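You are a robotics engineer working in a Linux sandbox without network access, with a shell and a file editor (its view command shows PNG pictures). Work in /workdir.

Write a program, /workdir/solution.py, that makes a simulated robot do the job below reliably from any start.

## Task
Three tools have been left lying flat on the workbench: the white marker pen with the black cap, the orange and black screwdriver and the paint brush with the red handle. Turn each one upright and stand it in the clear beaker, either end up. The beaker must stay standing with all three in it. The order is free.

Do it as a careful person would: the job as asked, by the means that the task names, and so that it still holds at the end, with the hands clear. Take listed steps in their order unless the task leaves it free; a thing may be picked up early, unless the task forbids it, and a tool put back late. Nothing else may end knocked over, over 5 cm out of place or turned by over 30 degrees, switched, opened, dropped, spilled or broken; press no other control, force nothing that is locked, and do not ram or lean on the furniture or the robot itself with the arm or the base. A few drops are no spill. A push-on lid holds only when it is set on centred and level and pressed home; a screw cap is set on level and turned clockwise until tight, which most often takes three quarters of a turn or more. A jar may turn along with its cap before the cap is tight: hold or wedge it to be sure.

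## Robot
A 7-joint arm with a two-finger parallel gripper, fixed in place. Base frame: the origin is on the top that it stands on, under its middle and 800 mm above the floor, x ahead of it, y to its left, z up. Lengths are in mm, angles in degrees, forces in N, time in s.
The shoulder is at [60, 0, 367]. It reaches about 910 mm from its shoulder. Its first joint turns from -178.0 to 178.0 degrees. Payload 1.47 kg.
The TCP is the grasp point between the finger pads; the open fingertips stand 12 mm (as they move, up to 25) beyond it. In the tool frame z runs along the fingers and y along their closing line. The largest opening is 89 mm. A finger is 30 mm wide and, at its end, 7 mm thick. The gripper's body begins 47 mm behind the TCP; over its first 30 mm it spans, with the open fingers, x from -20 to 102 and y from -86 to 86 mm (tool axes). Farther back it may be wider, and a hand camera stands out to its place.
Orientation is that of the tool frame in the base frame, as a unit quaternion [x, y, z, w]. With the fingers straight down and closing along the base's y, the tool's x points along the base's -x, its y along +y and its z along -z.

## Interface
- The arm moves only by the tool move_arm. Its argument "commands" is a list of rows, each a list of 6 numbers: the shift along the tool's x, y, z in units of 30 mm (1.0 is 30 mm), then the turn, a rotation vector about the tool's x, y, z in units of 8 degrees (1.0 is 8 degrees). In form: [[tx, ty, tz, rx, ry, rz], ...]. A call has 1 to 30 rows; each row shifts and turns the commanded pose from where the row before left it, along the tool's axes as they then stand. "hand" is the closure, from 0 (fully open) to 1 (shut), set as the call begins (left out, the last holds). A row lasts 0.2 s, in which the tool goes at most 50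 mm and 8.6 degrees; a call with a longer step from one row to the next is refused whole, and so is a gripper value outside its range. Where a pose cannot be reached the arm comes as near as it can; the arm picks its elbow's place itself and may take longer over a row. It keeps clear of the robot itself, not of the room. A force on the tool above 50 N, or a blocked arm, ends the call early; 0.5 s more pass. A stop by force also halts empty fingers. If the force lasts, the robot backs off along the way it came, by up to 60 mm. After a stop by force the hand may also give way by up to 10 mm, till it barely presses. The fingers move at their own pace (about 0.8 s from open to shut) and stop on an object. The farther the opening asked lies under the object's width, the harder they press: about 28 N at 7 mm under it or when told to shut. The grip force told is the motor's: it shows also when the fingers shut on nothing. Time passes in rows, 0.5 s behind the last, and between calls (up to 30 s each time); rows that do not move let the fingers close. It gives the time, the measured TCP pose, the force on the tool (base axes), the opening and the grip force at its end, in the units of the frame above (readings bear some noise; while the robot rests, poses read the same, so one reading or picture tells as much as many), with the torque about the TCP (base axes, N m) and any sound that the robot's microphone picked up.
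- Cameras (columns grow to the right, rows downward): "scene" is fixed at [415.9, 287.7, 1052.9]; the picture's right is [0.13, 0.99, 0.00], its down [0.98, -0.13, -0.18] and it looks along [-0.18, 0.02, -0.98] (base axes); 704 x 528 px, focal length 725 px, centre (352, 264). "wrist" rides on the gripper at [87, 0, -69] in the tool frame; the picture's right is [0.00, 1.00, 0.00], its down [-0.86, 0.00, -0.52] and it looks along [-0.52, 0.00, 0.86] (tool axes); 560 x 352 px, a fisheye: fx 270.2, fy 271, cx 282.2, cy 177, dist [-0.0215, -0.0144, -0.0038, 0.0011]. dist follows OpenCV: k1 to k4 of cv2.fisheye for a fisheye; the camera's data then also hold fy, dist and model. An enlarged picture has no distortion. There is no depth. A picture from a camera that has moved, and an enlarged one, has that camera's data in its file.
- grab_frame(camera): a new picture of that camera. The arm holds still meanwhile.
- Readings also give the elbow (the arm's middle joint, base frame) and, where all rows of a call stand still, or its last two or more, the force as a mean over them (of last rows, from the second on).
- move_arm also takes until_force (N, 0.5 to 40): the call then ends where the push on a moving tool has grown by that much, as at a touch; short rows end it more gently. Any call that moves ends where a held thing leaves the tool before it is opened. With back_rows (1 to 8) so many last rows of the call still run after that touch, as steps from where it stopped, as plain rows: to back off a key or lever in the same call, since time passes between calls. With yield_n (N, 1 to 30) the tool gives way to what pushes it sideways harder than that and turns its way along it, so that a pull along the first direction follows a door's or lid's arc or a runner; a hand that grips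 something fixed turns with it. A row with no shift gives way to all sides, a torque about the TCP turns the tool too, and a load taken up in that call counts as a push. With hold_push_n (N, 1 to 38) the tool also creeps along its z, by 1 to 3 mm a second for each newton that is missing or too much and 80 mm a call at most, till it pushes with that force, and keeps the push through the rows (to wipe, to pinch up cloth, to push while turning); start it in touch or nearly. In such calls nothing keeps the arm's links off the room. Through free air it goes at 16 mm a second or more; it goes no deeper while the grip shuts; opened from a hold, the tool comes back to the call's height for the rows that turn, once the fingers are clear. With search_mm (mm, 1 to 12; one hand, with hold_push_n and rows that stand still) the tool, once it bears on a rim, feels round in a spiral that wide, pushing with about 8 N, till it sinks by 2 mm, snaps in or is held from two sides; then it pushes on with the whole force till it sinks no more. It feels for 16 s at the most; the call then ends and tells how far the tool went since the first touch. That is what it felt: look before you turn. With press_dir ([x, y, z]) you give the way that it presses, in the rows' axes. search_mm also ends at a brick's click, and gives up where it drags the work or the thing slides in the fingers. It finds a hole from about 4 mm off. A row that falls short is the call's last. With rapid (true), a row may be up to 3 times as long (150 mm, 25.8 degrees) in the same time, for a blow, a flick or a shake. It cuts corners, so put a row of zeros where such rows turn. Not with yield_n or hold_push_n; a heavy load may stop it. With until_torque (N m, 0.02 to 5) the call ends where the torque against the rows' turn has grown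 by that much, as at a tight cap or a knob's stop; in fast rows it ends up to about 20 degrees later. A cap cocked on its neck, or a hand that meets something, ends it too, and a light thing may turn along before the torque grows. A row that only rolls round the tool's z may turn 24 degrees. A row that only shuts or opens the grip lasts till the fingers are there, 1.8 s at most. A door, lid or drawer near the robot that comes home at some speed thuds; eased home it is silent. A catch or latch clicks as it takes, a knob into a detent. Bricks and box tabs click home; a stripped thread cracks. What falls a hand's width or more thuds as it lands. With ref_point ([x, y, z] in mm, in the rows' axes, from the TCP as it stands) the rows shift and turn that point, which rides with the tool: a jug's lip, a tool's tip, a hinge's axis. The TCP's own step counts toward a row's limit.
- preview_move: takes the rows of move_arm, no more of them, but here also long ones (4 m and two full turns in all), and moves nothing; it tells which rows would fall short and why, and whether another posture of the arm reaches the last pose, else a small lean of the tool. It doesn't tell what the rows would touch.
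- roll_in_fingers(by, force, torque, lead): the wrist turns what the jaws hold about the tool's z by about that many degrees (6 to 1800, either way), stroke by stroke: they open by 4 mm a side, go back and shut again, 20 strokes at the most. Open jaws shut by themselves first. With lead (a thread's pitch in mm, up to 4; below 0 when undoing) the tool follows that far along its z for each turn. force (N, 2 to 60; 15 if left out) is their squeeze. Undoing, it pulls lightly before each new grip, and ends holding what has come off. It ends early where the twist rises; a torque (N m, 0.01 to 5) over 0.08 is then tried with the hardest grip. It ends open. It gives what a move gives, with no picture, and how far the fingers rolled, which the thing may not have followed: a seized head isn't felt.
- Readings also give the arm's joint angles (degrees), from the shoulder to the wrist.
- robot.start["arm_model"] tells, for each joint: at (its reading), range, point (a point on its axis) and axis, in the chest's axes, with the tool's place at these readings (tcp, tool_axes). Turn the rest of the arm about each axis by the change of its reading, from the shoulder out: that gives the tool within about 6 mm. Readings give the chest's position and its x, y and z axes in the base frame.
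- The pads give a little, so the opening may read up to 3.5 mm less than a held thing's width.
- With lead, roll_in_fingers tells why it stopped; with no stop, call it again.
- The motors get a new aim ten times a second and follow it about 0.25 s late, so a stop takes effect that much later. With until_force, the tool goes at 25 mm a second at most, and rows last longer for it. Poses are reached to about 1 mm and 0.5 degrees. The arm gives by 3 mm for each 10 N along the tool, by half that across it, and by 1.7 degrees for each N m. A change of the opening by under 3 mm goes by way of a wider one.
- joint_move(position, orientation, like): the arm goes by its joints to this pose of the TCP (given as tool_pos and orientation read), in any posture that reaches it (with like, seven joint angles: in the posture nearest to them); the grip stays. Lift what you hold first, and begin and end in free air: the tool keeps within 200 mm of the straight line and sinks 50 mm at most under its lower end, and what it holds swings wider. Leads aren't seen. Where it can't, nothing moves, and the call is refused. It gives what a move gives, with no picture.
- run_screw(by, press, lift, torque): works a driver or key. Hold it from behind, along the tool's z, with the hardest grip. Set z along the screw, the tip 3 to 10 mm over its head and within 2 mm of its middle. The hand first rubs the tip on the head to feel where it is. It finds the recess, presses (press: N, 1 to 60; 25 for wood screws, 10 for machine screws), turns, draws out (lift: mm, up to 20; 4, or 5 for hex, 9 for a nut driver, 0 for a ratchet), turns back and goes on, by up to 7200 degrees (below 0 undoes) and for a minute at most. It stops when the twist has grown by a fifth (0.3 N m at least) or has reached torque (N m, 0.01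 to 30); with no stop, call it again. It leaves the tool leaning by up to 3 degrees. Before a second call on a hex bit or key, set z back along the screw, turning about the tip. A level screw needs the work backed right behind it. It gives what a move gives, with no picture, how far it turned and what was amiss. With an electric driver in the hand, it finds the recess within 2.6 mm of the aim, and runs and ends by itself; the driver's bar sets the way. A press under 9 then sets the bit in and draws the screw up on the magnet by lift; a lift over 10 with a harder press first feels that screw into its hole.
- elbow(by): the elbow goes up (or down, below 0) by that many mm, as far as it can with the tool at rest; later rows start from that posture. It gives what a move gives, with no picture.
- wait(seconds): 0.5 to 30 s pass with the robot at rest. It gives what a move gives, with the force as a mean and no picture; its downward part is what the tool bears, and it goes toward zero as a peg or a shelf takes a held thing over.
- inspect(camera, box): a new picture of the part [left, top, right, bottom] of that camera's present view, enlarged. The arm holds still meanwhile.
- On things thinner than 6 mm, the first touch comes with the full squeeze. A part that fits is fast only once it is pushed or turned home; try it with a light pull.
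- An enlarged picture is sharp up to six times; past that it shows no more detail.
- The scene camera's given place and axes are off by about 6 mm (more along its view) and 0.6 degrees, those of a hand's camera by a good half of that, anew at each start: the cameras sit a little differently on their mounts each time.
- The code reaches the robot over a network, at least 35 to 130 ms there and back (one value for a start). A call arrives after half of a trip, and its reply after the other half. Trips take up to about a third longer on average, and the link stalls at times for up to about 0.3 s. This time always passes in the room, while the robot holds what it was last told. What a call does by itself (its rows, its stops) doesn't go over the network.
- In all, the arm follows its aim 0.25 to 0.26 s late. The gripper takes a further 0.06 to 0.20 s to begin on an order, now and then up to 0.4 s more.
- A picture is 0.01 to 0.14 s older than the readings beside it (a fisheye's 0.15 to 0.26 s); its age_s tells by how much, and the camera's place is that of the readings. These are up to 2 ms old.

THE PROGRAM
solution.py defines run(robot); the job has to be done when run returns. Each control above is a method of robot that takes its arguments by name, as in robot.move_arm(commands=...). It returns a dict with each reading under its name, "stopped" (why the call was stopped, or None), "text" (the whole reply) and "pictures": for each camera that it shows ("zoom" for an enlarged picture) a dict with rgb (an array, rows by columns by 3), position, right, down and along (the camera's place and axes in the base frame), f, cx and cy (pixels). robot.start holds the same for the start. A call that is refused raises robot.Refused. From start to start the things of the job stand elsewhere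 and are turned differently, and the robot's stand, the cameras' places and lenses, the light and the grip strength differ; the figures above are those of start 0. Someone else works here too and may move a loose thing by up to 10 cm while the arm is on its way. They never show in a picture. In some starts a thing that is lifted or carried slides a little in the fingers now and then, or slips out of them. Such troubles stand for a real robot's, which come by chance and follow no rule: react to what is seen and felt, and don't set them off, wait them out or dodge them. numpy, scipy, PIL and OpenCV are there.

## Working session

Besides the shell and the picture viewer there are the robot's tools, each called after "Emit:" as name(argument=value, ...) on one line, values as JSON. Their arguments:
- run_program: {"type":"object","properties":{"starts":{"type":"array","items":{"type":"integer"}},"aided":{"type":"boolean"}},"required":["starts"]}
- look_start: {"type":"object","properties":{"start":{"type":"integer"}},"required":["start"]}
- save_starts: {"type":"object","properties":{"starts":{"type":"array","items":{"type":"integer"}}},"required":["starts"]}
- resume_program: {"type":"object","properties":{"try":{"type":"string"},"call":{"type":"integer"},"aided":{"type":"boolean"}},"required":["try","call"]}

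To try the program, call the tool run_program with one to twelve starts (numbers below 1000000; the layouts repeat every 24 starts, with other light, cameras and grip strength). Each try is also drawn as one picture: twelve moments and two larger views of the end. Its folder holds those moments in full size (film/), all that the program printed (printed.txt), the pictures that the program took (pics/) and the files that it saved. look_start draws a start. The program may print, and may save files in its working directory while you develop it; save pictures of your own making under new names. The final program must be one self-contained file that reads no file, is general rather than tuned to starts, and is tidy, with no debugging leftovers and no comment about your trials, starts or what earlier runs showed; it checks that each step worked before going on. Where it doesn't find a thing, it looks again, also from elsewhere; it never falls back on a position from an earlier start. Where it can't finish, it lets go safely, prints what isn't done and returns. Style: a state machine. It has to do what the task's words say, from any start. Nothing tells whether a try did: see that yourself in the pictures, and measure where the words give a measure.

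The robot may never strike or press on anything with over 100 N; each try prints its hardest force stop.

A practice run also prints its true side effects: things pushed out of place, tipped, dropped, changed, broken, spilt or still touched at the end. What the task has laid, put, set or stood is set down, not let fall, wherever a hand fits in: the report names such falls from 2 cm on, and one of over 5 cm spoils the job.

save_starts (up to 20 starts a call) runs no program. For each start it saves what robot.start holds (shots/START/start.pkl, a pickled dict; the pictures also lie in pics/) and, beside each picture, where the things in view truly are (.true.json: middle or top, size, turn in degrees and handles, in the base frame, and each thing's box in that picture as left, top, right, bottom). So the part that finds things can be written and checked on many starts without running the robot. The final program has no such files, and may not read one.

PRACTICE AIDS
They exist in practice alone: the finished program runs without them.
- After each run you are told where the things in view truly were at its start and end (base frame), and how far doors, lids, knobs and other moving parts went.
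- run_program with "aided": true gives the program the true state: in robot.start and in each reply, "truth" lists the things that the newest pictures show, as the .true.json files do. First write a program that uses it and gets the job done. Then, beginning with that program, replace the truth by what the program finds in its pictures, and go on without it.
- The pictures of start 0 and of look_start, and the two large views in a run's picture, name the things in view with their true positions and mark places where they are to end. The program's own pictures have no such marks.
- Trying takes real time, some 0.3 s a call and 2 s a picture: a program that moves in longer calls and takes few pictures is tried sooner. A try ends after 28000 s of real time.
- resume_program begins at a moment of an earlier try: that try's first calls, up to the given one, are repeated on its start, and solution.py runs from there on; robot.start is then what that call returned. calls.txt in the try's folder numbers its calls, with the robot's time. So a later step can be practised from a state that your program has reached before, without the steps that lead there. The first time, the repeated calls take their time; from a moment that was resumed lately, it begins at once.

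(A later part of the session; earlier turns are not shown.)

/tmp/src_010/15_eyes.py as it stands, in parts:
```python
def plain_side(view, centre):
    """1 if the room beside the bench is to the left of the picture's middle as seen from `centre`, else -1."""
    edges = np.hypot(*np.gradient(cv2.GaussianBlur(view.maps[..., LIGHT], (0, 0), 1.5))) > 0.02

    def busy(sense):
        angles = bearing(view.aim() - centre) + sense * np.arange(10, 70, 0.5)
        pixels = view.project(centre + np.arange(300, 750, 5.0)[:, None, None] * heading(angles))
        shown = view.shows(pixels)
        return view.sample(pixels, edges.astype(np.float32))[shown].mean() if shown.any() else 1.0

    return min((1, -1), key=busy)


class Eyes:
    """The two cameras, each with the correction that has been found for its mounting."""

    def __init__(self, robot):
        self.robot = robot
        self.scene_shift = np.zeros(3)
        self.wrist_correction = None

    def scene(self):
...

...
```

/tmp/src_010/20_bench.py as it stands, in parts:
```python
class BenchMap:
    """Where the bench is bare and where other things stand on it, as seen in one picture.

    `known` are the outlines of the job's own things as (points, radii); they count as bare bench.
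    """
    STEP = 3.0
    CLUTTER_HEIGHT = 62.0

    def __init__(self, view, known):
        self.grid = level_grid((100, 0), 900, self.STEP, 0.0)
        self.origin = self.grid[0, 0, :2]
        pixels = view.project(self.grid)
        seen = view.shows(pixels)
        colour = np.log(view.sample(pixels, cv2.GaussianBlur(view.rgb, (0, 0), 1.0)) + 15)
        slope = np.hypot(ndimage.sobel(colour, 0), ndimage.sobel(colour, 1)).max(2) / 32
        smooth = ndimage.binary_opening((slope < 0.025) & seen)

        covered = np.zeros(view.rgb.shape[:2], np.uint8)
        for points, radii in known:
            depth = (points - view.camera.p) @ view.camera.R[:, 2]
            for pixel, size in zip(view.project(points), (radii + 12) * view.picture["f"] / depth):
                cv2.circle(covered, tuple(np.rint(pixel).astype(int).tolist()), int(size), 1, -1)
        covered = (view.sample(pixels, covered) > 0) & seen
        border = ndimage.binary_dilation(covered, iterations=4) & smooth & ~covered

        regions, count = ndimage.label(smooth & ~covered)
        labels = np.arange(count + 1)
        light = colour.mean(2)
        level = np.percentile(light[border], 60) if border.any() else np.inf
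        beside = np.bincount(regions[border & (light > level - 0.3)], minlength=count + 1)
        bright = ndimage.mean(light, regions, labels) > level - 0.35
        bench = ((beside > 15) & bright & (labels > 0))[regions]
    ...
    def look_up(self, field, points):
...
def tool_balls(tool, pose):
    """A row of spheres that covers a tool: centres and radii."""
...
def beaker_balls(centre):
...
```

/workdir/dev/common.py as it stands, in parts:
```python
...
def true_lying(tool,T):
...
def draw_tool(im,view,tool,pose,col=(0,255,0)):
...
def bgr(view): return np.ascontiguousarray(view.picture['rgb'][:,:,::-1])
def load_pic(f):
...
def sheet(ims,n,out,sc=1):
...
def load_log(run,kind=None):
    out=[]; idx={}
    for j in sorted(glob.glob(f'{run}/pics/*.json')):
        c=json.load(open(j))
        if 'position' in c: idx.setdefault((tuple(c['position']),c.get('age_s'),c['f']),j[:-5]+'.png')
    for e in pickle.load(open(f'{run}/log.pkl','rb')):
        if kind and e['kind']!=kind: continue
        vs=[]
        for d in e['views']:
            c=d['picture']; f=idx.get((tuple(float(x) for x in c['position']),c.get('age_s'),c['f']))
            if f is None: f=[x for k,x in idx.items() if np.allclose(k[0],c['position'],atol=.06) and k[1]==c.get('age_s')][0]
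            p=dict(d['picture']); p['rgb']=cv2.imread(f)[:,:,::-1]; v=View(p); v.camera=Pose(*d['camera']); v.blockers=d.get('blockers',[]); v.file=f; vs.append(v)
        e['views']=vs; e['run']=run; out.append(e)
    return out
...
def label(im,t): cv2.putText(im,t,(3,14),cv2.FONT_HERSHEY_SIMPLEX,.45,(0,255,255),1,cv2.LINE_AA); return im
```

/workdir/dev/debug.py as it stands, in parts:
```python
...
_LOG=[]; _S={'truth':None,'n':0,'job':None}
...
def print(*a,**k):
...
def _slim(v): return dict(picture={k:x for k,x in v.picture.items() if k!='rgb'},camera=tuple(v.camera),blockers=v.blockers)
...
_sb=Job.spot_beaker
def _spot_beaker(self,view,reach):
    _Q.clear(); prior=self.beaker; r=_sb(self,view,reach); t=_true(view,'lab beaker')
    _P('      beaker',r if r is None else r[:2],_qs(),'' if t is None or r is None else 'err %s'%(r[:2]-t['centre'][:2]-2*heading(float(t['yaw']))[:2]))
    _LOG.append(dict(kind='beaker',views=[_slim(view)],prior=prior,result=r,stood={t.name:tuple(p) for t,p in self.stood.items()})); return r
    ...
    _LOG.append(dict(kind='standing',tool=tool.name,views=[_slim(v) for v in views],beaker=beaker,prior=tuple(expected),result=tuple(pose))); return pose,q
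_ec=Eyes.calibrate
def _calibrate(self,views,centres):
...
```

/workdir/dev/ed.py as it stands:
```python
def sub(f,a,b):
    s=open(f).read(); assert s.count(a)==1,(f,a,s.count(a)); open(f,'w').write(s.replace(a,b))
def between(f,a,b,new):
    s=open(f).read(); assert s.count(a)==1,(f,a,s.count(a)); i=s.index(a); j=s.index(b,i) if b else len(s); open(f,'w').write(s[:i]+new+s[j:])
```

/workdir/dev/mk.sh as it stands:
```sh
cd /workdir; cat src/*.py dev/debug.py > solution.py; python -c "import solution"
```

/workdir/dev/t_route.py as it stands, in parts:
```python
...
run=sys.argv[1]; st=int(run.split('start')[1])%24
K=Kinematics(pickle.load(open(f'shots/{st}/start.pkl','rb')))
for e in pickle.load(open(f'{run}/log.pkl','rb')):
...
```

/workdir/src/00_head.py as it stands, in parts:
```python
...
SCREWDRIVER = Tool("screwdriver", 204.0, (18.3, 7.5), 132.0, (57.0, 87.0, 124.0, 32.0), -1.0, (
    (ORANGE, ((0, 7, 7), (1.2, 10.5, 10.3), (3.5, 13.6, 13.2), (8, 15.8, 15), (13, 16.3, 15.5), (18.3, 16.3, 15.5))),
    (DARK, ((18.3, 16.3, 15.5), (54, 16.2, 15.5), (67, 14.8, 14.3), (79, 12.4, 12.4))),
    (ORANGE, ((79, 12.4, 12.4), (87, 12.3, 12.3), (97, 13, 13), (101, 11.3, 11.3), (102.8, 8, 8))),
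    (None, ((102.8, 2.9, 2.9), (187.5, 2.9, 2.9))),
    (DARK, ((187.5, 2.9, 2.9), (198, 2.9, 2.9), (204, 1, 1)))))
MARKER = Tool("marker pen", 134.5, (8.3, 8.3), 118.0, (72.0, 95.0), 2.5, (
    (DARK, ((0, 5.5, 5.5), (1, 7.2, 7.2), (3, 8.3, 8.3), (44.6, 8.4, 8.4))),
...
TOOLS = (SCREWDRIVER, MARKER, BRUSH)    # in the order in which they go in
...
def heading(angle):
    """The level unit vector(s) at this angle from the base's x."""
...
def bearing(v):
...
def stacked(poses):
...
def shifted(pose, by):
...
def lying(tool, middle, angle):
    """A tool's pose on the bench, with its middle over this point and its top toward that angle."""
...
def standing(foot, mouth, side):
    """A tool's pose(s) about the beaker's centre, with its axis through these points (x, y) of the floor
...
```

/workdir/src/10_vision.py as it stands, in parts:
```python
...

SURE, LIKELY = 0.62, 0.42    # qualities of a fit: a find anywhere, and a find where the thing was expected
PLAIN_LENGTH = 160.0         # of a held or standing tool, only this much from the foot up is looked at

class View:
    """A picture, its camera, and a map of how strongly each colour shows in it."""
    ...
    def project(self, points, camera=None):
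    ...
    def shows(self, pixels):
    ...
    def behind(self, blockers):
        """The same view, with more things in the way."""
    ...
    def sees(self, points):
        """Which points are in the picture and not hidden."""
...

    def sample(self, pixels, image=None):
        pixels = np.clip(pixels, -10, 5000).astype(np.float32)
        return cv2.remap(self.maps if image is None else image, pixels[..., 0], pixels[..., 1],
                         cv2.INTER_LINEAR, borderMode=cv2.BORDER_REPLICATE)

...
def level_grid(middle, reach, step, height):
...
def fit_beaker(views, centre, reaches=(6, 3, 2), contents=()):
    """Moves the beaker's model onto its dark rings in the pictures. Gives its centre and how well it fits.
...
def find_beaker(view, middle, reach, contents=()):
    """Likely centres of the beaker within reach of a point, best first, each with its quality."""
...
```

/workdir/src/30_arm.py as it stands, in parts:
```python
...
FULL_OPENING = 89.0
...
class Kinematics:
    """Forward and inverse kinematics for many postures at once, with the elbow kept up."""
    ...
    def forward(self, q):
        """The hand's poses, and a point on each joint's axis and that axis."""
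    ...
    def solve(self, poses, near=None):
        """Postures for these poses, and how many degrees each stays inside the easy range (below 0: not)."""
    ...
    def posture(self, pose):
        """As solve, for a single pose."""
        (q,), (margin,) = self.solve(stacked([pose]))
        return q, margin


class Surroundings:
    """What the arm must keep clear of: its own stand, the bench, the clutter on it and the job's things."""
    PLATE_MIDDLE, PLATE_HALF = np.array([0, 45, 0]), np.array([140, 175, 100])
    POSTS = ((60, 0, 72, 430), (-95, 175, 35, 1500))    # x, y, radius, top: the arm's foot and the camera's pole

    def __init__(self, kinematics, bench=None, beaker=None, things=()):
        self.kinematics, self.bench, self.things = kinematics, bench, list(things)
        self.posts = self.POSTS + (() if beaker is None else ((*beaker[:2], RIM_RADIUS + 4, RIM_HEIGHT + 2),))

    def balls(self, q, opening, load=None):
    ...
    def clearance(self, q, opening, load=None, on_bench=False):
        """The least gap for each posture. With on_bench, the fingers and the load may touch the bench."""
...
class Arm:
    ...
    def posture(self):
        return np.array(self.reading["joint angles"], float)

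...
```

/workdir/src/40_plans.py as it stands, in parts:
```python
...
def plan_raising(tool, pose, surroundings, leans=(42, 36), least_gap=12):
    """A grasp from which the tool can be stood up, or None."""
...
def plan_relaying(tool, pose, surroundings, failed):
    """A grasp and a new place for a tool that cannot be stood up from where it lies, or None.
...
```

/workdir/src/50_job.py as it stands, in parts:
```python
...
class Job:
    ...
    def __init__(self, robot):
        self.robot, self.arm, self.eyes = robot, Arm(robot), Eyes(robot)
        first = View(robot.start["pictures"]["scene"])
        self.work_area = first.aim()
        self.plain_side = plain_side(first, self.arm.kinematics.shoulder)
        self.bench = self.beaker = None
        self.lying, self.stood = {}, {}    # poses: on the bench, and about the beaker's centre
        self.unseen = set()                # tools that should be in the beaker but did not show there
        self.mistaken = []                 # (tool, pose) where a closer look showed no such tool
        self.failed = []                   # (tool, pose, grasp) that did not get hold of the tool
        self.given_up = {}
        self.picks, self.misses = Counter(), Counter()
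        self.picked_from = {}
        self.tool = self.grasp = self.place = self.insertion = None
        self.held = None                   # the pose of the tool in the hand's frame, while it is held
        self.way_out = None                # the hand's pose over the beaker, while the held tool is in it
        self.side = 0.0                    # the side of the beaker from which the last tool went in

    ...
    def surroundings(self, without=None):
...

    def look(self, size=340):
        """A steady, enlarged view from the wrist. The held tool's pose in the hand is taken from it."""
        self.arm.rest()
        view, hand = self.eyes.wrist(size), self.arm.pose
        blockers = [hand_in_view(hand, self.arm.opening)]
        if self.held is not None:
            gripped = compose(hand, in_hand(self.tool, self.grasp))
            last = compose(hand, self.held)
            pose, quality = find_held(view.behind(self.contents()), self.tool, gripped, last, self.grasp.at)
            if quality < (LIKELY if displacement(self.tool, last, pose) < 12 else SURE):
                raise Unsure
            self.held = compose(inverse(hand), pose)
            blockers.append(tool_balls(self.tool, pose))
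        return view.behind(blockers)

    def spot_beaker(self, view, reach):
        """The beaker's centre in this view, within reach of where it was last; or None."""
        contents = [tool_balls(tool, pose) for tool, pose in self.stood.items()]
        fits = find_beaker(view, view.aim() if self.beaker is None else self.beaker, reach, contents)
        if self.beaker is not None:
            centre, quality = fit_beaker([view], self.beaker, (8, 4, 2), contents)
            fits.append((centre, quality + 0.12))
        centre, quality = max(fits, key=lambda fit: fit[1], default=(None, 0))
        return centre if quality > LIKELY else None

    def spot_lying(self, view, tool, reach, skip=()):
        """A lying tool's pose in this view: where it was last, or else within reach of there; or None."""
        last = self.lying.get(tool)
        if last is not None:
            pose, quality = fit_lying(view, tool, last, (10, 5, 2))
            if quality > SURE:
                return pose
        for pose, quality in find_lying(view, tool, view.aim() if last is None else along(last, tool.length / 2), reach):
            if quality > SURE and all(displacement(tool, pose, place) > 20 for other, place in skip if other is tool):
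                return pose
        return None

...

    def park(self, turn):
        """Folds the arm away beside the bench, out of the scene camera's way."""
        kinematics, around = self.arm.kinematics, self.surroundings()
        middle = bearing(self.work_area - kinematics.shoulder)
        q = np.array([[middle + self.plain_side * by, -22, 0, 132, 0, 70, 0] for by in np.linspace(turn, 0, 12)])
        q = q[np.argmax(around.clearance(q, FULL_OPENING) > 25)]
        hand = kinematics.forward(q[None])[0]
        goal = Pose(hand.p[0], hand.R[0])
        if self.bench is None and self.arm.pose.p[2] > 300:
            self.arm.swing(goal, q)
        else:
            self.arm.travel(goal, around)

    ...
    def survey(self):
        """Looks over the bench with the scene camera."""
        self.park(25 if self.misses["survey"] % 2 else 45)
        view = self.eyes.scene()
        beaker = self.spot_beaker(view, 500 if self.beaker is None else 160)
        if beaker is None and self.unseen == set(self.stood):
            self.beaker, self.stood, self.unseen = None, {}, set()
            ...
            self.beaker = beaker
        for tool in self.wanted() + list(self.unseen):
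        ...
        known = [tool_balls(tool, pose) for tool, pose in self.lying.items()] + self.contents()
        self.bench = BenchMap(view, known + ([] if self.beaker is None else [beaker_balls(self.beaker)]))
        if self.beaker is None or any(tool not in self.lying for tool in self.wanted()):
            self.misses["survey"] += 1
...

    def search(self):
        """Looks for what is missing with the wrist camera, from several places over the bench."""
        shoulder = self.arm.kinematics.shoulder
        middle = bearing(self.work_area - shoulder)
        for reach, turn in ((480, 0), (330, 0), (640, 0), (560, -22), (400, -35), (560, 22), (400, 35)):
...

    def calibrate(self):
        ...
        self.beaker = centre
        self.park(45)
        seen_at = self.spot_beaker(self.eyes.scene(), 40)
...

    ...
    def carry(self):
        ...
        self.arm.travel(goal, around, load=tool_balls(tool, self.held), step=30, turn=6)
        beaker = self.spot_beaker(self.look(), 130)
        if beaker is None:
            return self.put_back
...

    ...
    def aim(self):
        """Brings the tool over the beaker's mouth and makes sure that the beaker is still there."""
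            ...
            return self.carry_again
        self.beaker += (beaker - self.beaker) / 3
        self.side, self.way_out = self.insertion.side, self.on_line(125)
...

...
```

View /workdir/dev/t.png

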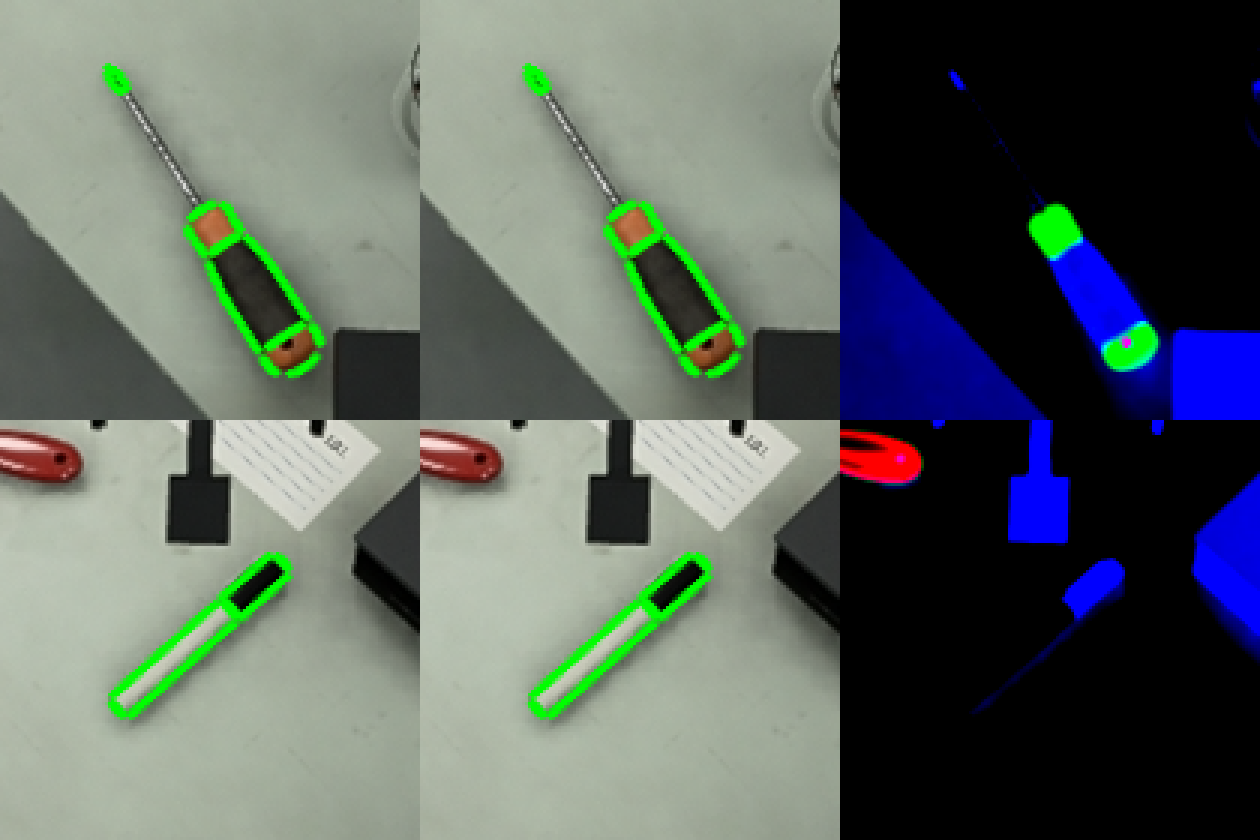

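```bash
cd /workdir && ls runs/012_start26/pics | grep scene | head -8; cat > /tmp/v.py <<'EOF'
exec(open('/workdir/dev/common.py').read())
fs=sorted(glob.glob('runs/012_start26/pics/*scene.png'))[:4]
sheet([label(cv2.imread(f),f[-14:]) for f in fs],2,'dev/t.png',0.7)
for r in sorted(glob.glob('runs/012_*')):
    c=json.load(open(r+'/pics/000_scene.json')); print(r[-7:],np.round(c['position']),np.round(c['along'],2),c['f'])
EOF
python /tmp/v.py
```

```text
000_scene.json
000_scene.png
002_scene.json
002_scene.png
005_scene.json
005_scene.png
026_scene.json
026_scene.png
start24 [ 464.  612. 1370.] [-0.13 -0.25 -0.96] 725.3
start25 [ 405.  566. 1086.] [-0.07 -0.21 -0.98] 515.4
start26 [  39.  314. 1076.] [ 0.28  0.01 -0.96] 626.9
start27 [ 307.  336. 1069.] [-0.03 -0.05 -1.  ] 552.6
start28 [ 372. -257. 1115.] [-0.11 -0.04 -0.99] 668.8
start29 [ 391.  228. 1067.] [-0.14  0.15 -0.98] 677.9
start30 [  94.  328. 1029.] [ 0.25 -0.01 -0.97] 725.3
start31 [ 434.  588. 1116.] [-0.11 -0.18 -0.98] 499.6
start32 [ 394. -152. 1053.] [-0.01  0.14 -0.99] 725.3
start33 [ 186.   66. 1042.] [ 0.17  0.26 -0.95] 591.3
start34 [ 343.  511. 1439.] [-0.   -0.09 -1.  ] 725.3
start35 [ 374.  393. 1071.] [-0.13 -0.09 -0.99] 578.8
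```

View /workdir/dev/t.png

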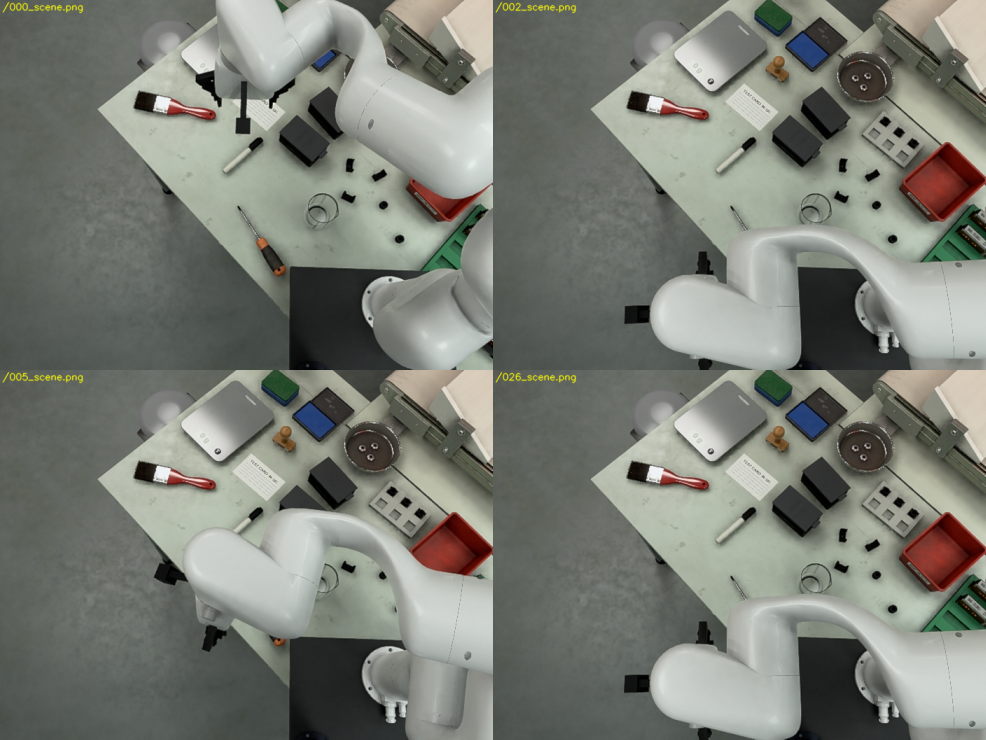

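```bash
cd /workdir && cat > /tmp/v.py <<'EOF'
exec(open('/workdir/dev/common.py').read())
def body(K,q):
    hand,points,axes=K.forward(q[None]); P,A=points[0],axes[0]
    return P,A,hand
ims=[]
for st in (0,2,4,8,5,9):
    s=pickle.load(open(f'shots/{st}/start.pkl','rb')); K=Kinematics(s); v=View(s['pictures']['scene']); im=bgr(v).copy()
    P,A,hand=body(K,np.array(s['joint angles'],float))
    if st==0: print(P,A,s['joint angles'])
    for i,p in enumerate(list(P)+[hand.p[0]]):
        c=v.project(p); d=(p-v.camera.p)@v.camera.R[:,2]
        cv2.circle(im,tuple(int(x) for x in c),int(70*v.picture['f']/d),(0,0,255),1); cv2.putText(im,str(i),tuple(int(x) for x in c),0,.6,(255,0,0),2)
    ims.append(im)
sheet(ims,3,'dev/t.png',0.65)
EOF
python /tmp/v.py
```

```text
[[ 59.9   -0.1  367.  ]
 [ 59.9   -0.1  367.  ]
 [ 70.37  28.7  658.41]
 [ 82.95  79.41 652.93]
 [167.32 418.53 618.61]
 [167.32 418.53 618.61]
 [185.42 492.21 521.52]] [[ 0.    0.    1.  ]
 [-0.94  0.34  0.  ]
 [ 0.04  0.1   0.99]
 [-0.97  0.24  0.01]
 [ 0.23  0.92 -0.32]
 [-0.97  0.24 -0.  ]
 [ 0.   -0.   -1.  ]] [70.0, 6.0, 6.0, 102.4, -0.7, 71.7, -103.8]
```

View /workdir/dev/t.png

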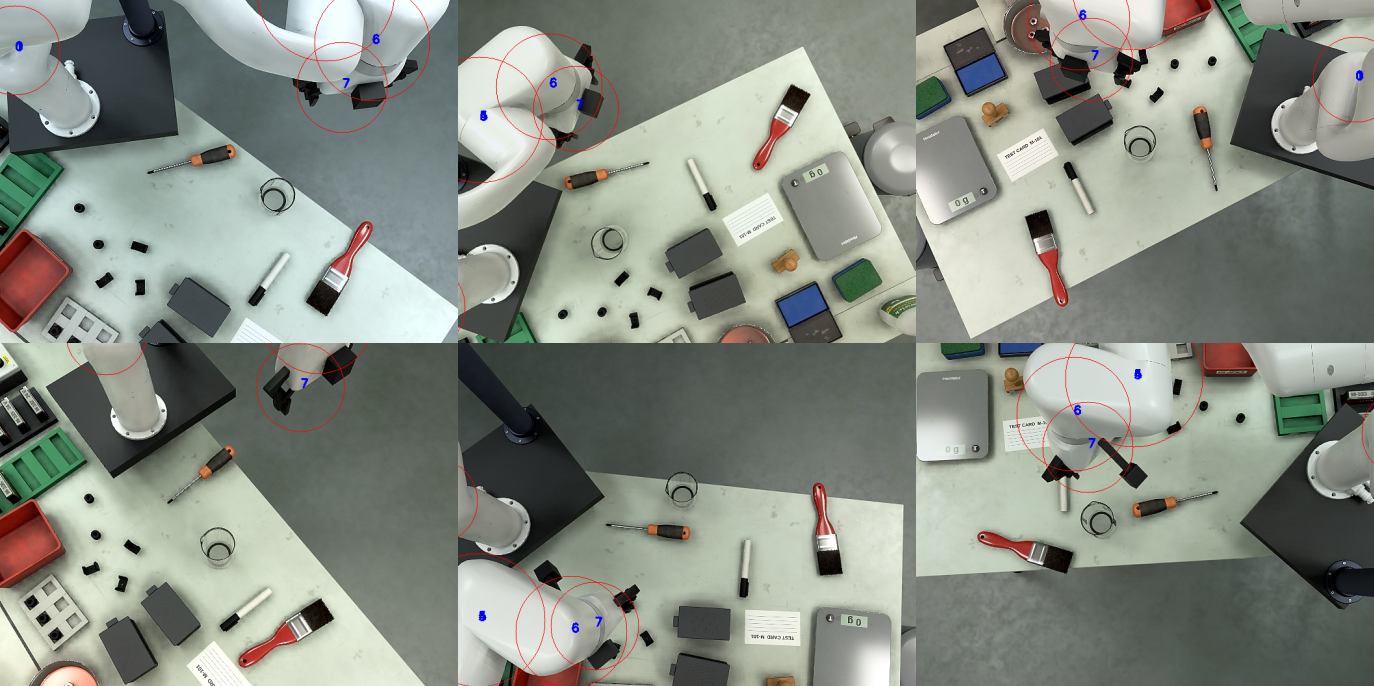

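```bash
cd /workdir && cat > /tmp/e.py <<'EOF'
exec(open('dev/ed.py').read())
A='src/30_arm.py'
sub(A,'''        (q,), (margin,) = self.solve(stacked([pose]))
        return q, margin
''','''        (q,), (margin,) = self.solve(stacked([pose]))
        return q, margin

    def body(self, q):
        """Spheres (centres, radii) that cover the whole arm in one posture."""
        hand, (points,), (axes,) = self.forward(q[None])
        shoulder, elbow, wrist, flange = points[[1, 3, 4, 6]]
        aside = -70 * axes[5]    # the forearm bends that way
        links = ((self.shoulder, shoulder, 65), (shoulder, elbow, 95), (elbow, wrist, 60),
                 (elbow + aside, wrist + aside, 50), (wrist - aside / 2, flange, 70), (flange, hand.p[0], 65))
        return (np.vstack([np.linspace(start, end, 7) for start, end, _ in links]),
                np.repeat([radius for *_, radius in links], 7))
''')
EOF
python /tmp/e.py; cat > /tmp/v.py <<'EOF'
exec(open('/workdir/dev/common.py').read())
ims=[]
for st in (0,2,4,8,5,9):
    s=pickle.load(open(f'shots/{st}/start.pkl','rb')); K=Kinematics(s); v=View(s['pictures']['scene']); im=bgr(v).copy()
    C,Rr=K.body(np.array(s['joint angles'],float)); m=np.zeros(im.shape[:2],np.uint8)
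    for p,r in zip(C,Rr):
        c=v.project(p); d=(p-v.camera.p)@v.camera.R[:,2]
        cv2.circle(m,tuple(int(x) for x in c),int(r*v.picture['f']/d),1,-1)
    im[m>0,2]//=2; ims.append(im)
sheet(ims,3,'dev/t.png',0.6)
for r in sorted(glob.glob('runs/012_*'))+[f'shots/{i}' for i in range(12)]:
    st=int(r.split('start')[1])%24 if 'runs' in r else int(r[6:])
    s=pickle.load(open(f'shots/{st}/start.pkl','rb')); K=Kinematics(s); v=View(load_pic(r+'/pics/000_scene.png') if 'runs' in r else s['pictures']['scene'])
    side=plain_side(v,K.shoulder); aim=v.aim(); mid=bearing(aim-K.shoulder); S=Surroundings(K)
    pts=level_grid(aim,300,20,0.).reshape(-1,3); pts=pts[(np.linalg.norm(pts-aim,axis=1)<300)&(np.abs(pts-S.PLATE_MIDDLE)>S.PLATE_HALF).any(1)]
    o=[]
    for post in ((-22,132,70),(10,112,58)):
        q=np.array([[mid+side*by,post[0],0,post[1],0,post[2],0] for by in (75,60,45,30,-30,-45)]); g=S.clearance(q,89)
        o.append(' '.join('%3d'%(~v.behind([K.body(a)]).sees(pts)&v.sees(pts)).sum() if b>25 else '  -' for a,b in zip(q,g)))
    print(r[-7:],side,round(mid),len(pts),' | '.join(o))
print(K.forward(q)[0].p[0],np.linalg.norm(K.forward(q)[0].p[0,:2]-K.shoulder[:2]))
EOF
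python /tmp/v.py
```

```text
start24 1 49 631   -   -   0  31  17   0 |   -   -   0  80  14   0
start25 1 51 681   -   -   0   7   0   0 |   -   -   0  39   2   0
start26 1 49 690   -   - 202 382   0   0 |   -   - 263 492   0   0
start27 1 52 639   -   -   0  53  56   0 |   -   -   0 100  24   0
start28 1 -58 676   0   0  47 188  18   0 |   0   0  75 289   0   0
start29 1 65 675   -   -   -   0 187  37 |   -   -   -   0 250  21
start30 1 47 699   -   - 141 334   0   0 |   -   - 199 467   0   0
start31 1 56 689   -   -   -   0   0   0 |   -   -   0   9   6   0
start32 1 -1 672   0   0   0  14 266  75 |   0   0   0  15 243  17
start33 1 49 699   -   -  33 187 240  48 |   -   -  36 188 186  19
start34 1 54 692   -   -   -  16   4   0 |   -   -   0  71  15   0
start35 1 59 623   -   -   -  19  70   0 |   -   -   0  25  72   0
shots/0 1 62 633   -   -   -   3 149  30 |   -   -   -   0 225  12
shots/1 1 57 680   -   -   -  56  39   0 |   -   -   0 113  23   0
shots/2 1 48 696   -   -   0   3  17   0 |   -   -   0  14  45   0
shots/3 1 65 643   -   -   -   0 183  84 |   -   -   -   0 467 179
shots/4 1 -56 680   0   0  33 176  14   0 |   0   0  64 278   0   0
shots/5 1 59 667   -   -   -   0 149  26 |   -   -   0   0 236  21
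shots/6 1 54 697   -   -   -   0  32   0 |   -   -   0   0 118   0
shots/7 1 58 685   -   -   -   0   0   0 |   -   -   0   8   9   0
shots/8 1 8 637   0   0   0   0 132  29 |   0   0   0   0 264  31
shots/9 1 53 675   -   -   0  74   5   0 |   -   -   7 194   0   0
hots/10 1 69 695   -   -   -   - 130  11 |   -   -   -   0 333  68
hots/11 1 55 655   -   -   -  55  39   0 |   -   -   0 113  16   0
[-267.24  391.11  283.84] 510.02866668700136
```

View /workdir/dev/t.png

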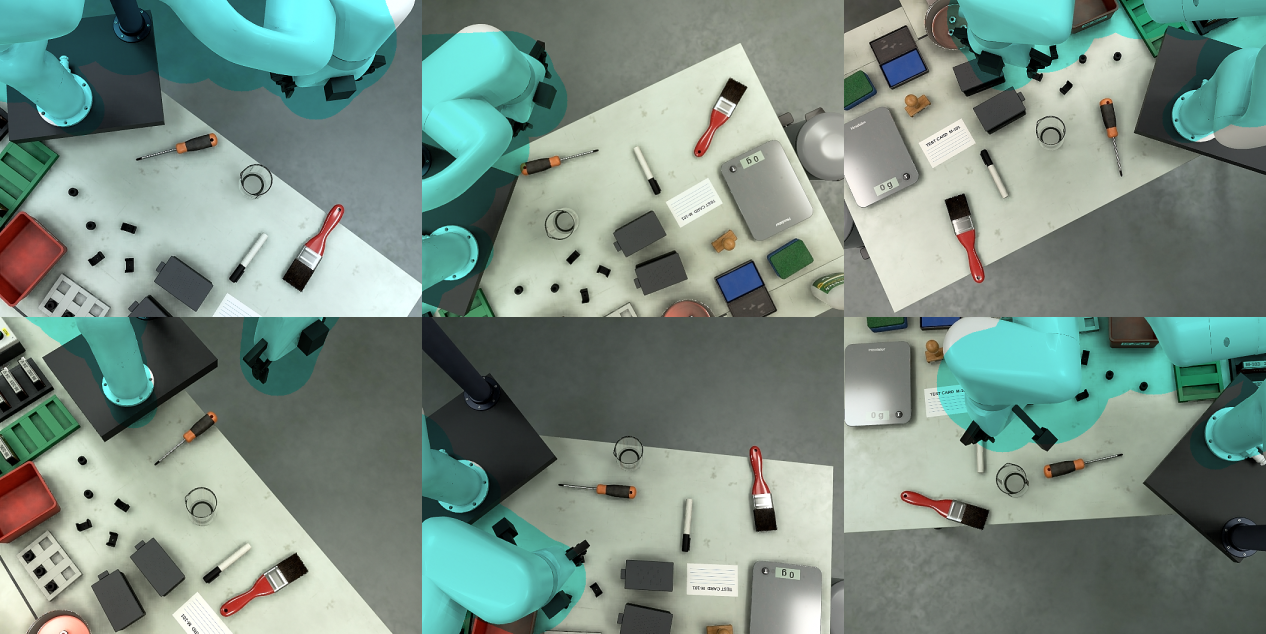

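```bash
cd /workdir && cat > /tmp/v.py <<'EOF'
exec(open('/workdir/dev/common.py').read())
import re
from collections import defaultdict
D=defaultdict(list)
num=lambda s:np.array([float(x) for x in s.split()])
for r in sorted(glob.glob('runs/011_*')+glob.glob('runs/012_*')):
    st=None; side=0; E={}
    for l in open(r+'/trace.txt'):
        m=re.search(r'== (\w+) ?(\w*)',l)
        if m: st,tool=m.groups(); continue
        m=re.search(r'plan .* side (-?\d+)',l)
        if m: side=float(m[1])
        m=re.search(r'held q .* err \[(.*?)\]',l)
        if m: he=num(m[1])[:2]
        m=re.search(r'beaker \[.*?\] q ([\d.]+)/\d+ last ([\d.]+) err \[(.*?)\]',l)
        if m and st in('carry','aim','insert'):
            e=num(m[3]); B=np.array([heading(side)[:2],heading(side+90)[:2]])
            D[st,tool].append(np.r_[B@e,B@he,float(m[2])])
for k,v in sorted(D.items()):
    v=np.array(v); print(k,len(v),'beaker mean',v[:,:2].mean(0),'sd',v[:,:2].std(0),'| beaker-tool mean',(v[:,:2]-v[:,2:4]).mean(0),'sd',(v[:,:2]-v[:,2:4]).std(0),'q min %.2f med %.2f'%(v[:,4].min(),np.median(v[:,4])))
EOF
python /tmp/v.py
```

```text
('aim', 'marker') 18 beaker mean [ 0.48 -0.11] sd [0.72 1.01] | beaker-tool mean [ 0.67 -0.09] sd [0.9  0.57] q min 0.55 med 0.63
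('aim', 'paint') 18 beaker mean [ 0.46 -0.14] sd [1.   0.87] | beaker-tool mean [0.45 0.09] sd [1.47 0.62] q min 0.55 med 0.66
('aim', 'screwdriver') 18 beaker mean [-1.36 -0.17] sd [1.54 1.07] | beaker-tool mean [ 1.   -0.39] sd [2.37 1.  ] q min 0.37 med 0.53
('carry', 'marker') 18 beaker mean [-0.02 -0.12] sd [0.76 1.14] | beaker-tool mean [ 0.24 -0.15] sd [0.94 0.87] q min 0.58 med 0.68
('carry', 'paint') 18 beaker mean [ 0.46 -0.16] sd [1.08 0.99] | beaker-tool mean [ 0.69 -0.14] sd [1.31 0.74] q min 0.57 med 0.65
('carry', 'screwdriver') 21 beaker mean [ 0.27 -0.4 ] sd [0.91 1.07] | beaker-tool mean [ 2.76 -0.44] sd [2.25 1.03] q min 0.55 med 0.69
('insert', 'marker') 18 beaker mean [-0.39 -0.23] sd [0.77 1.  ] | beaker-tool mean [-0.51 -0.09] sd [0.9  0.71] q min 0.34 med 0.48
('insert', 'paint') 18 beaker mean [ 0.19 -0.21] sd [0.82 0.83] | beaker-tool mean [ 0.17 -0.21] sd [0.91 0.63] q min 0.47 med 0.59
('insert', 'screwdriver') 18 beaker mean [-0.16 -0.33] sd [0.8  1.03] | beaker-tool mean [ 2.03 -0.5 ] sd [2.04 1.27] q min 0.35 med 0.58
```

```bash
cd /workdir && cat > /tmp/e.py <<'EOF'
exec(open('dev/ed.py').read())
E='src/15_eyes.py'
between(E,'def plain_side','class Eyes','')
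V='src/10_vision.py'
sub(V,'''    def sample(self, pixels''','''    def silhouette(self, spheres, margin):
        """A mask of the picture's parts that these sets of spheres cover."""
        mask = np.zeros(self.rgb.shape[:2], np.uint8)
        for centres, radii in spheres:
            depth = np.maximum((centres - self.camera.p) @ self.camera.R[:, 2], radii)
            for pixel, size in zip(self.project(centres), (radii + margin) * self.picture["f"] / depth):
                cv2.circle(mask, tuple(np.rint(pixel).astype(int).tolist()), int(size), 1, -1)
        return mask

    def sample(self, pixels''')
sub(V,'''SURE, LIKELY = 0.62, 0.42    # qualities of a fit: a find anywhere, and a find where the thing was expected
PLAIN_LENGTH = 160.0         # of''','''SURE, LIKELY = 0.62, 0.42    # qualities of a fit: a find anywhere, and a find near where the thing was expected
FAIR, FAINT = 0.3, 0.2       # enough to confirm the beaker's place: in plain view, and past a held tool
PLAIN_LENGTH = 160.0         # of''')
M='src/20_bench.py'
between(M,'        covered = np.zeros(view.rgb','        border = ','''        covered = (view.sample(pixels, view.silhouette(known, 12)) > 0) & seen
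''')
sub(M,'seen = view.shows(pixels)','seen = view.shows(pixels) & (view.sample(pixels, view.silhouette(view.blockers, 0)) == 0)')
sub(M,"`known` are the outlines of the job's own things as (points, radii); they count as bare bench.","`known` are sets of spheres that cover the job's own things; these count as bare bench.")
J='src/50_job.py'
sub(J,'''        first = View(robot.start["pictures"]["scene"])
        self.work_area = first.aim()
        self.plain_side = plain_side(first, self.arm.kinematics.shoulder)
''','''        self.overview = View(robot.start["pictures"]["scene"])
''')
between(J,'    def park(self','        hand = kinematics.forward(q[None])','''    def park(self, least_turn=0):
        """Folds the arm away to the side where it hides least of the bench from the scene camera."""
        kinematics, around, middle = self.arm.kinematics, self.surroundings(), self.overview.aim()
        spots = (middle + np.arange(30, 301, 30.0)[:, None, None] * heading(np.arange(0, 360, 10.0))).reshape(-1, 3)
        angles = bearing(middle - kinematics.shoulder) + np.arange(-50, 51, 5)
        q = np.array([[angle, -22, 0, 132, 0, 70, 0] for angle in angles])
        seen = np.array([self.overview.behind([kinematics.body(one)]).sees(spots).sum() for one in q])
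        turn = np.abs(angles - self.arm.posture[0])
        q = q[np.argmax(np.where(around.clearance(q, FULL_OPENING) > 25, seen - turn / 30 - 500 * (turn < least_turn),
                                 -np.inf))]
''')
sub(J,'self.park(25 if self.misses["survey"] % 2 else 45)','self.park(least_turn=50 * (self.misses["survey"] % 2))')
sub(J,'''        self.bench = BenchMap(view, known + ([] if self.beaker is None else [beaker_balls(self.beaker)]))
''','''        known += [] if self.beaker is None else [beaker_balls(self.beaker)]
        self.bench = BenchMap(view.behind([self.arm.kinematics.body(self.arm.posture)]), known)
''')
sub(J,'middle = bearing(self.work_area - shoulder)','middle = bearing(self.overview.aim() - shoulder)')
s=open(J).read().replace('self.park(45)','self.park()'); open(J,'w').write(s)
between(J,'    def spot_beaker','    def spot_lying','''    def spot_beaker(self, view, reach, enough=FAIR):
        """The beaker's centre in this view: where it was last, or else within reach of there; or None."""
        contents = [tool_balls(tool, pose) for tool, pose in self.stood.items()]
        fits = find_beaker(view, view.aim() if self.beaker is None else self.beaker, reach, contents)
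        if self.beaker is not None:
            centre, quality = fit_beaker([view], self.beaker, (8, 4, 2), contents)
            fits.append((centre, quality + LIKELY - enough))
        centre, quality = max(fits, key=lambda fit: fit[1], default=(None, 0))
        return centre if quality > LIKELY else None

''')
sub(J,'''        beaker = self.spot_beaker(self.look(), 130)
        if beaker is None or np.linalg.norm(beaker - self.beaker) > 5:''','''        beaker = self.spot_beaker(self.look(), 130, FAINT)
        if beaker is None or np.linalg.norm(beaker - self.beaker) > 6:''')
sub(J,'''        beaker = self.spot_beaker(self.look(), 130)
        pose = compose''','''        beaker = self.spot_beaker(self.look(), 130, FAINT)
        pose = compose''')
sub(J,'self.beaker += (beaker - self.beaker) / 3','self.beaker = (2 * self.beaker + beaker) / 3')
sub(J,'def look(self, size=340)','def look(self, size=350)')
D='dev/debug.py'
sub(D,'def _spot_beaker(self,view,reach):','def _spot_beaker(self,view,*a):')
sub(D,'r=_sb(self,view,reach)','r=_sb(self,view,*a)')
sub(D,'_ec=Eyes.calibrate','''_bm=BenchMap.__init__
def _bench(self,view,known):
    _bm(self,view,known); _LOG.append(dict(kind='bench',views=[_slim(view)],known=known))
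BenchMap.__init__=_bench
_ec=Eyes.calibrate''')
C='dev/common.py'
sub(C,"for j in sorted(glob.glob(f'{run}/pics/*.json')):\n        c=json.load(open(j))\n        if 'position' in c: idx.setdefault((tuple(c['position']),c.get('age_s'),c['f']),j[:-5]+'.png')","for j in sorted(glob.glob(f'{run}/pics/*.json')):\n        c=json.load(open(j))\n        if 'position' in c and '/000_' not in j: idx.setdefault((tuple(c['position']),c.get('age_s'),c['f']),j[:-5]+'.png')")
EOF
python /tmp/e.py && sh dev/mk.sh; cat dev/t_map.py; cat runs/012_start26/pics/002_scene.json runs/012_start26/pics/005_scene.json | cut -c1-400; grep -n "inspect" -A3 src/15_eyes.py
```

```text
exec(open('/workdir/dev/common.py').read())
ims=[]
for i in sys.argv[1:]:
    s=pickle.load(open(f'shots/{i}/start.pkl','rb')); T=json.load(open(f'shots/{i}/pics/000_scene.true.json'))['things']
    v=View(s['pictures']['scene']); im=bgr(v)
    b=np.array([a for a in T if a['name']=='lab beaker'][0]['centre'],float)*[1,1,0]
    b2=find_beaker(v,b,60)[0][0]
    known=[beaker_balls(b2)]+[tool_balls(t,shifted(true_lying(t,T),b2-b)) for t in (SCREWDRIVER,MARKER,BRUSH)]
    t0=time.time(); M=BenchMap(v,known); print(time.time()-t0)
    o=v.sample(v.project(M.grid),im).copy(); o[~v.shows(v.project(M.grid))]=0
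    o[M.bare]=o[M.bare]*.6+np.array([0,100,0]); o[M.clutter]=o[M.clutter]*.6+np.array([0,0,100])
    c=((v.aim()[:2]-M.origin)/3).astype(int)
    ims.append(np.pad(o,((200,200),(200,200),(0,0)))[c[0]+20:c[0]+380,c[1]+20:c[1]+380])
sheet(ims[:12],4,'dev/t.png',1.4)
{"position": [38.8, 314.1, 1075.9], "right": [0.0503, -0.9987, 0.0], "down": [-0.9594, -0.0484, -0.278], "along": [0.2776, 0.014, -0.9606], "f": 626.9, "cx": 352.0, "cy": 264.0, "age_s": 0.039}{"position": [38.8, 314.1, 1075.9], "right": [0.0503, -0.9987, 0.0], "down": [-0.9594, -0.0484, -0.278], "along": [0.2776, 0.014, -0.9606], "f": 626.9, "cx": 352.0, "cy": 264.0, "age_s": 0.04}
17:        return View(self.robot.inspect(camera="wrist", box=box)["pictures"]["zoom"], self.wrist_correction)
18-
19-    def calibrate(self, views, centres):
20-        """Finds the wrist camera's mounting from views of the beaker. Gives the beaker's centre, or None."""
```

```bash
cd /workdir && cat > dev/t_grasp.py <<'EOF'
exec(open('/workdir/dev/common.py').read())
rng=np.random.default_rng(1); ims=[]
for st in (7,0):
    s=pickle.load(open(f'shots/{st}/start.pkl','rb')); T=json.load(open(f'shots/{st}/pics/000_scene.true.json'))['things']
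    v=View(s['pictures']['scene']); K=Kinematics(s)
    b=np.array([a for a in T if a['name']=='lab beaker'][0]['centre'],float)*[1,1,0]
    b2=find_beaker(v,b,60)[0][0]
    known=[beaker_balls(b2)]+[tool_balls(t,shifted(true_lying(t,T),b2-b)) for t in TOOLS]
    M=BenchMap(v.behind([K.body(np.array(s['joint angles'],float))]),known)
    for tool in TOOLS:
        stood={SCREWDRIVER:standing(np.array([14.,0]),np.array([14.,0]),180.)} if tool is not SCREWDRIVER else {}
        S=Surroundings(K,M,b2,[tool_balls(t,shifted(p,b2)) for t,p in stood.items()]); im=bgr(v).copy(); n=0; bad=0
        while n<int(sys.argv[1]):
            pose=lying(tool,v.aim()+np.r_[rng.uniform(-280,280,2),0],rng.uniform(0,360)); c,r=tool_balls(tool,pose)
            room=min((M.look_up(M.room,c)-r).min(),(np.linalg.norm((c-b2)[:,:2],axis=1)-r-33).min())
            if not -1<room<12: continue
            n+=1
            ok=plan_raising(tool,pose,S) or plan_relaying(tool,pose,S,[]) or plan_raising(tool,pose,S,(42,36,30),0)
            bad+=not ok; draw_tool(im,v,tool,pose,(0,160,0) if ok else (0,0,255))
        print(st,tool.name,bad,'of',n); ims.append(im)
sheet(ims,3,'dev/t.png',0.65)
EOF
time python dev/t_grasp.py 25
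```

```text
7 screwdriver 0 of 25
7 marker pen 2 of 25
7 paint brush 0 of 25
0 screwdriver 0 of 25
0 marker pen 3 of 25
0 paint brush 0 of 25
real	1m2.608s
user	1m2.441s
sys	0m0.360s
```

View /workdir/dev/t.png

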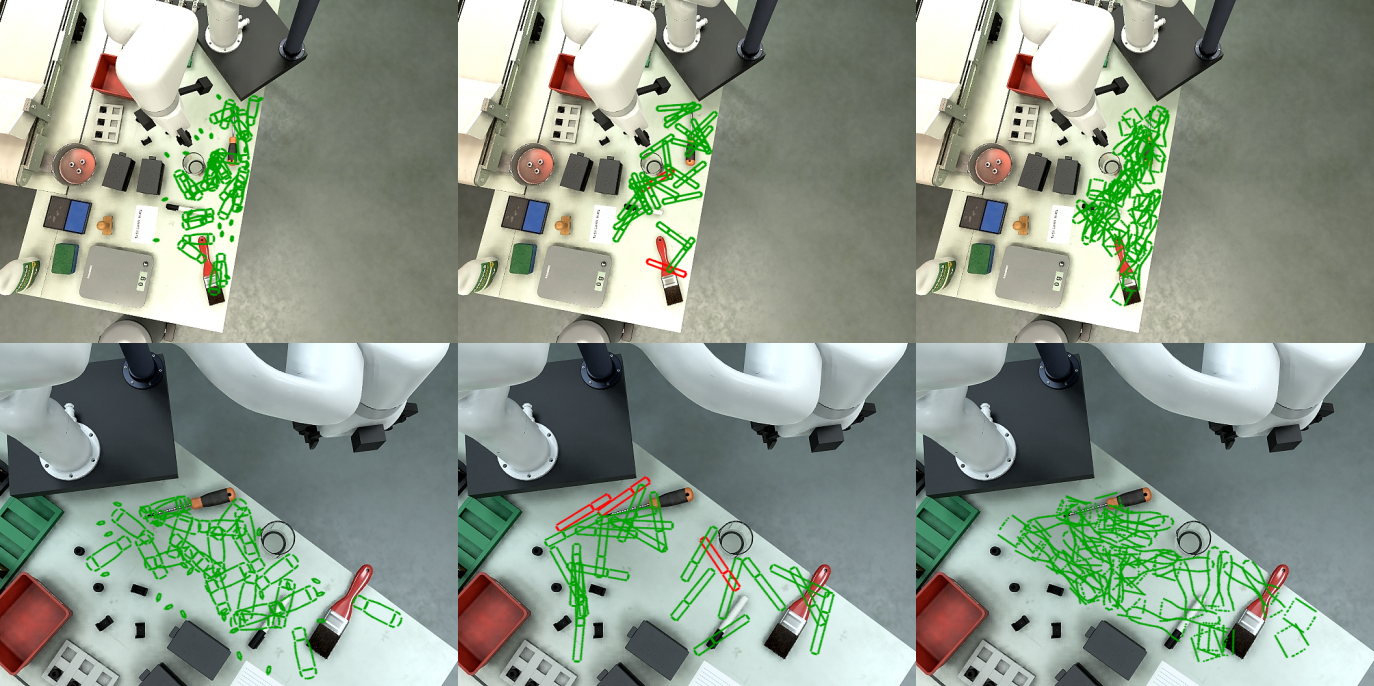

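```bash
cd /workdir && sed -i 's/118.0, (72.0, 95.0), 2.5/118.0, (72.0, 95.0, 40.0, 122.0, 12.0), 2.5/' src/00_head.py && sh dev/mk.sh && python dev/t_grasp.py 25
```

```text
7 screwdriver 0 of 25
7 marker pen 1 of 25
7 paint brush 0 of 25
0 screwdriver 0 of 25
0 marker pen 1 of 25
0 paint brush 0 of 25
```

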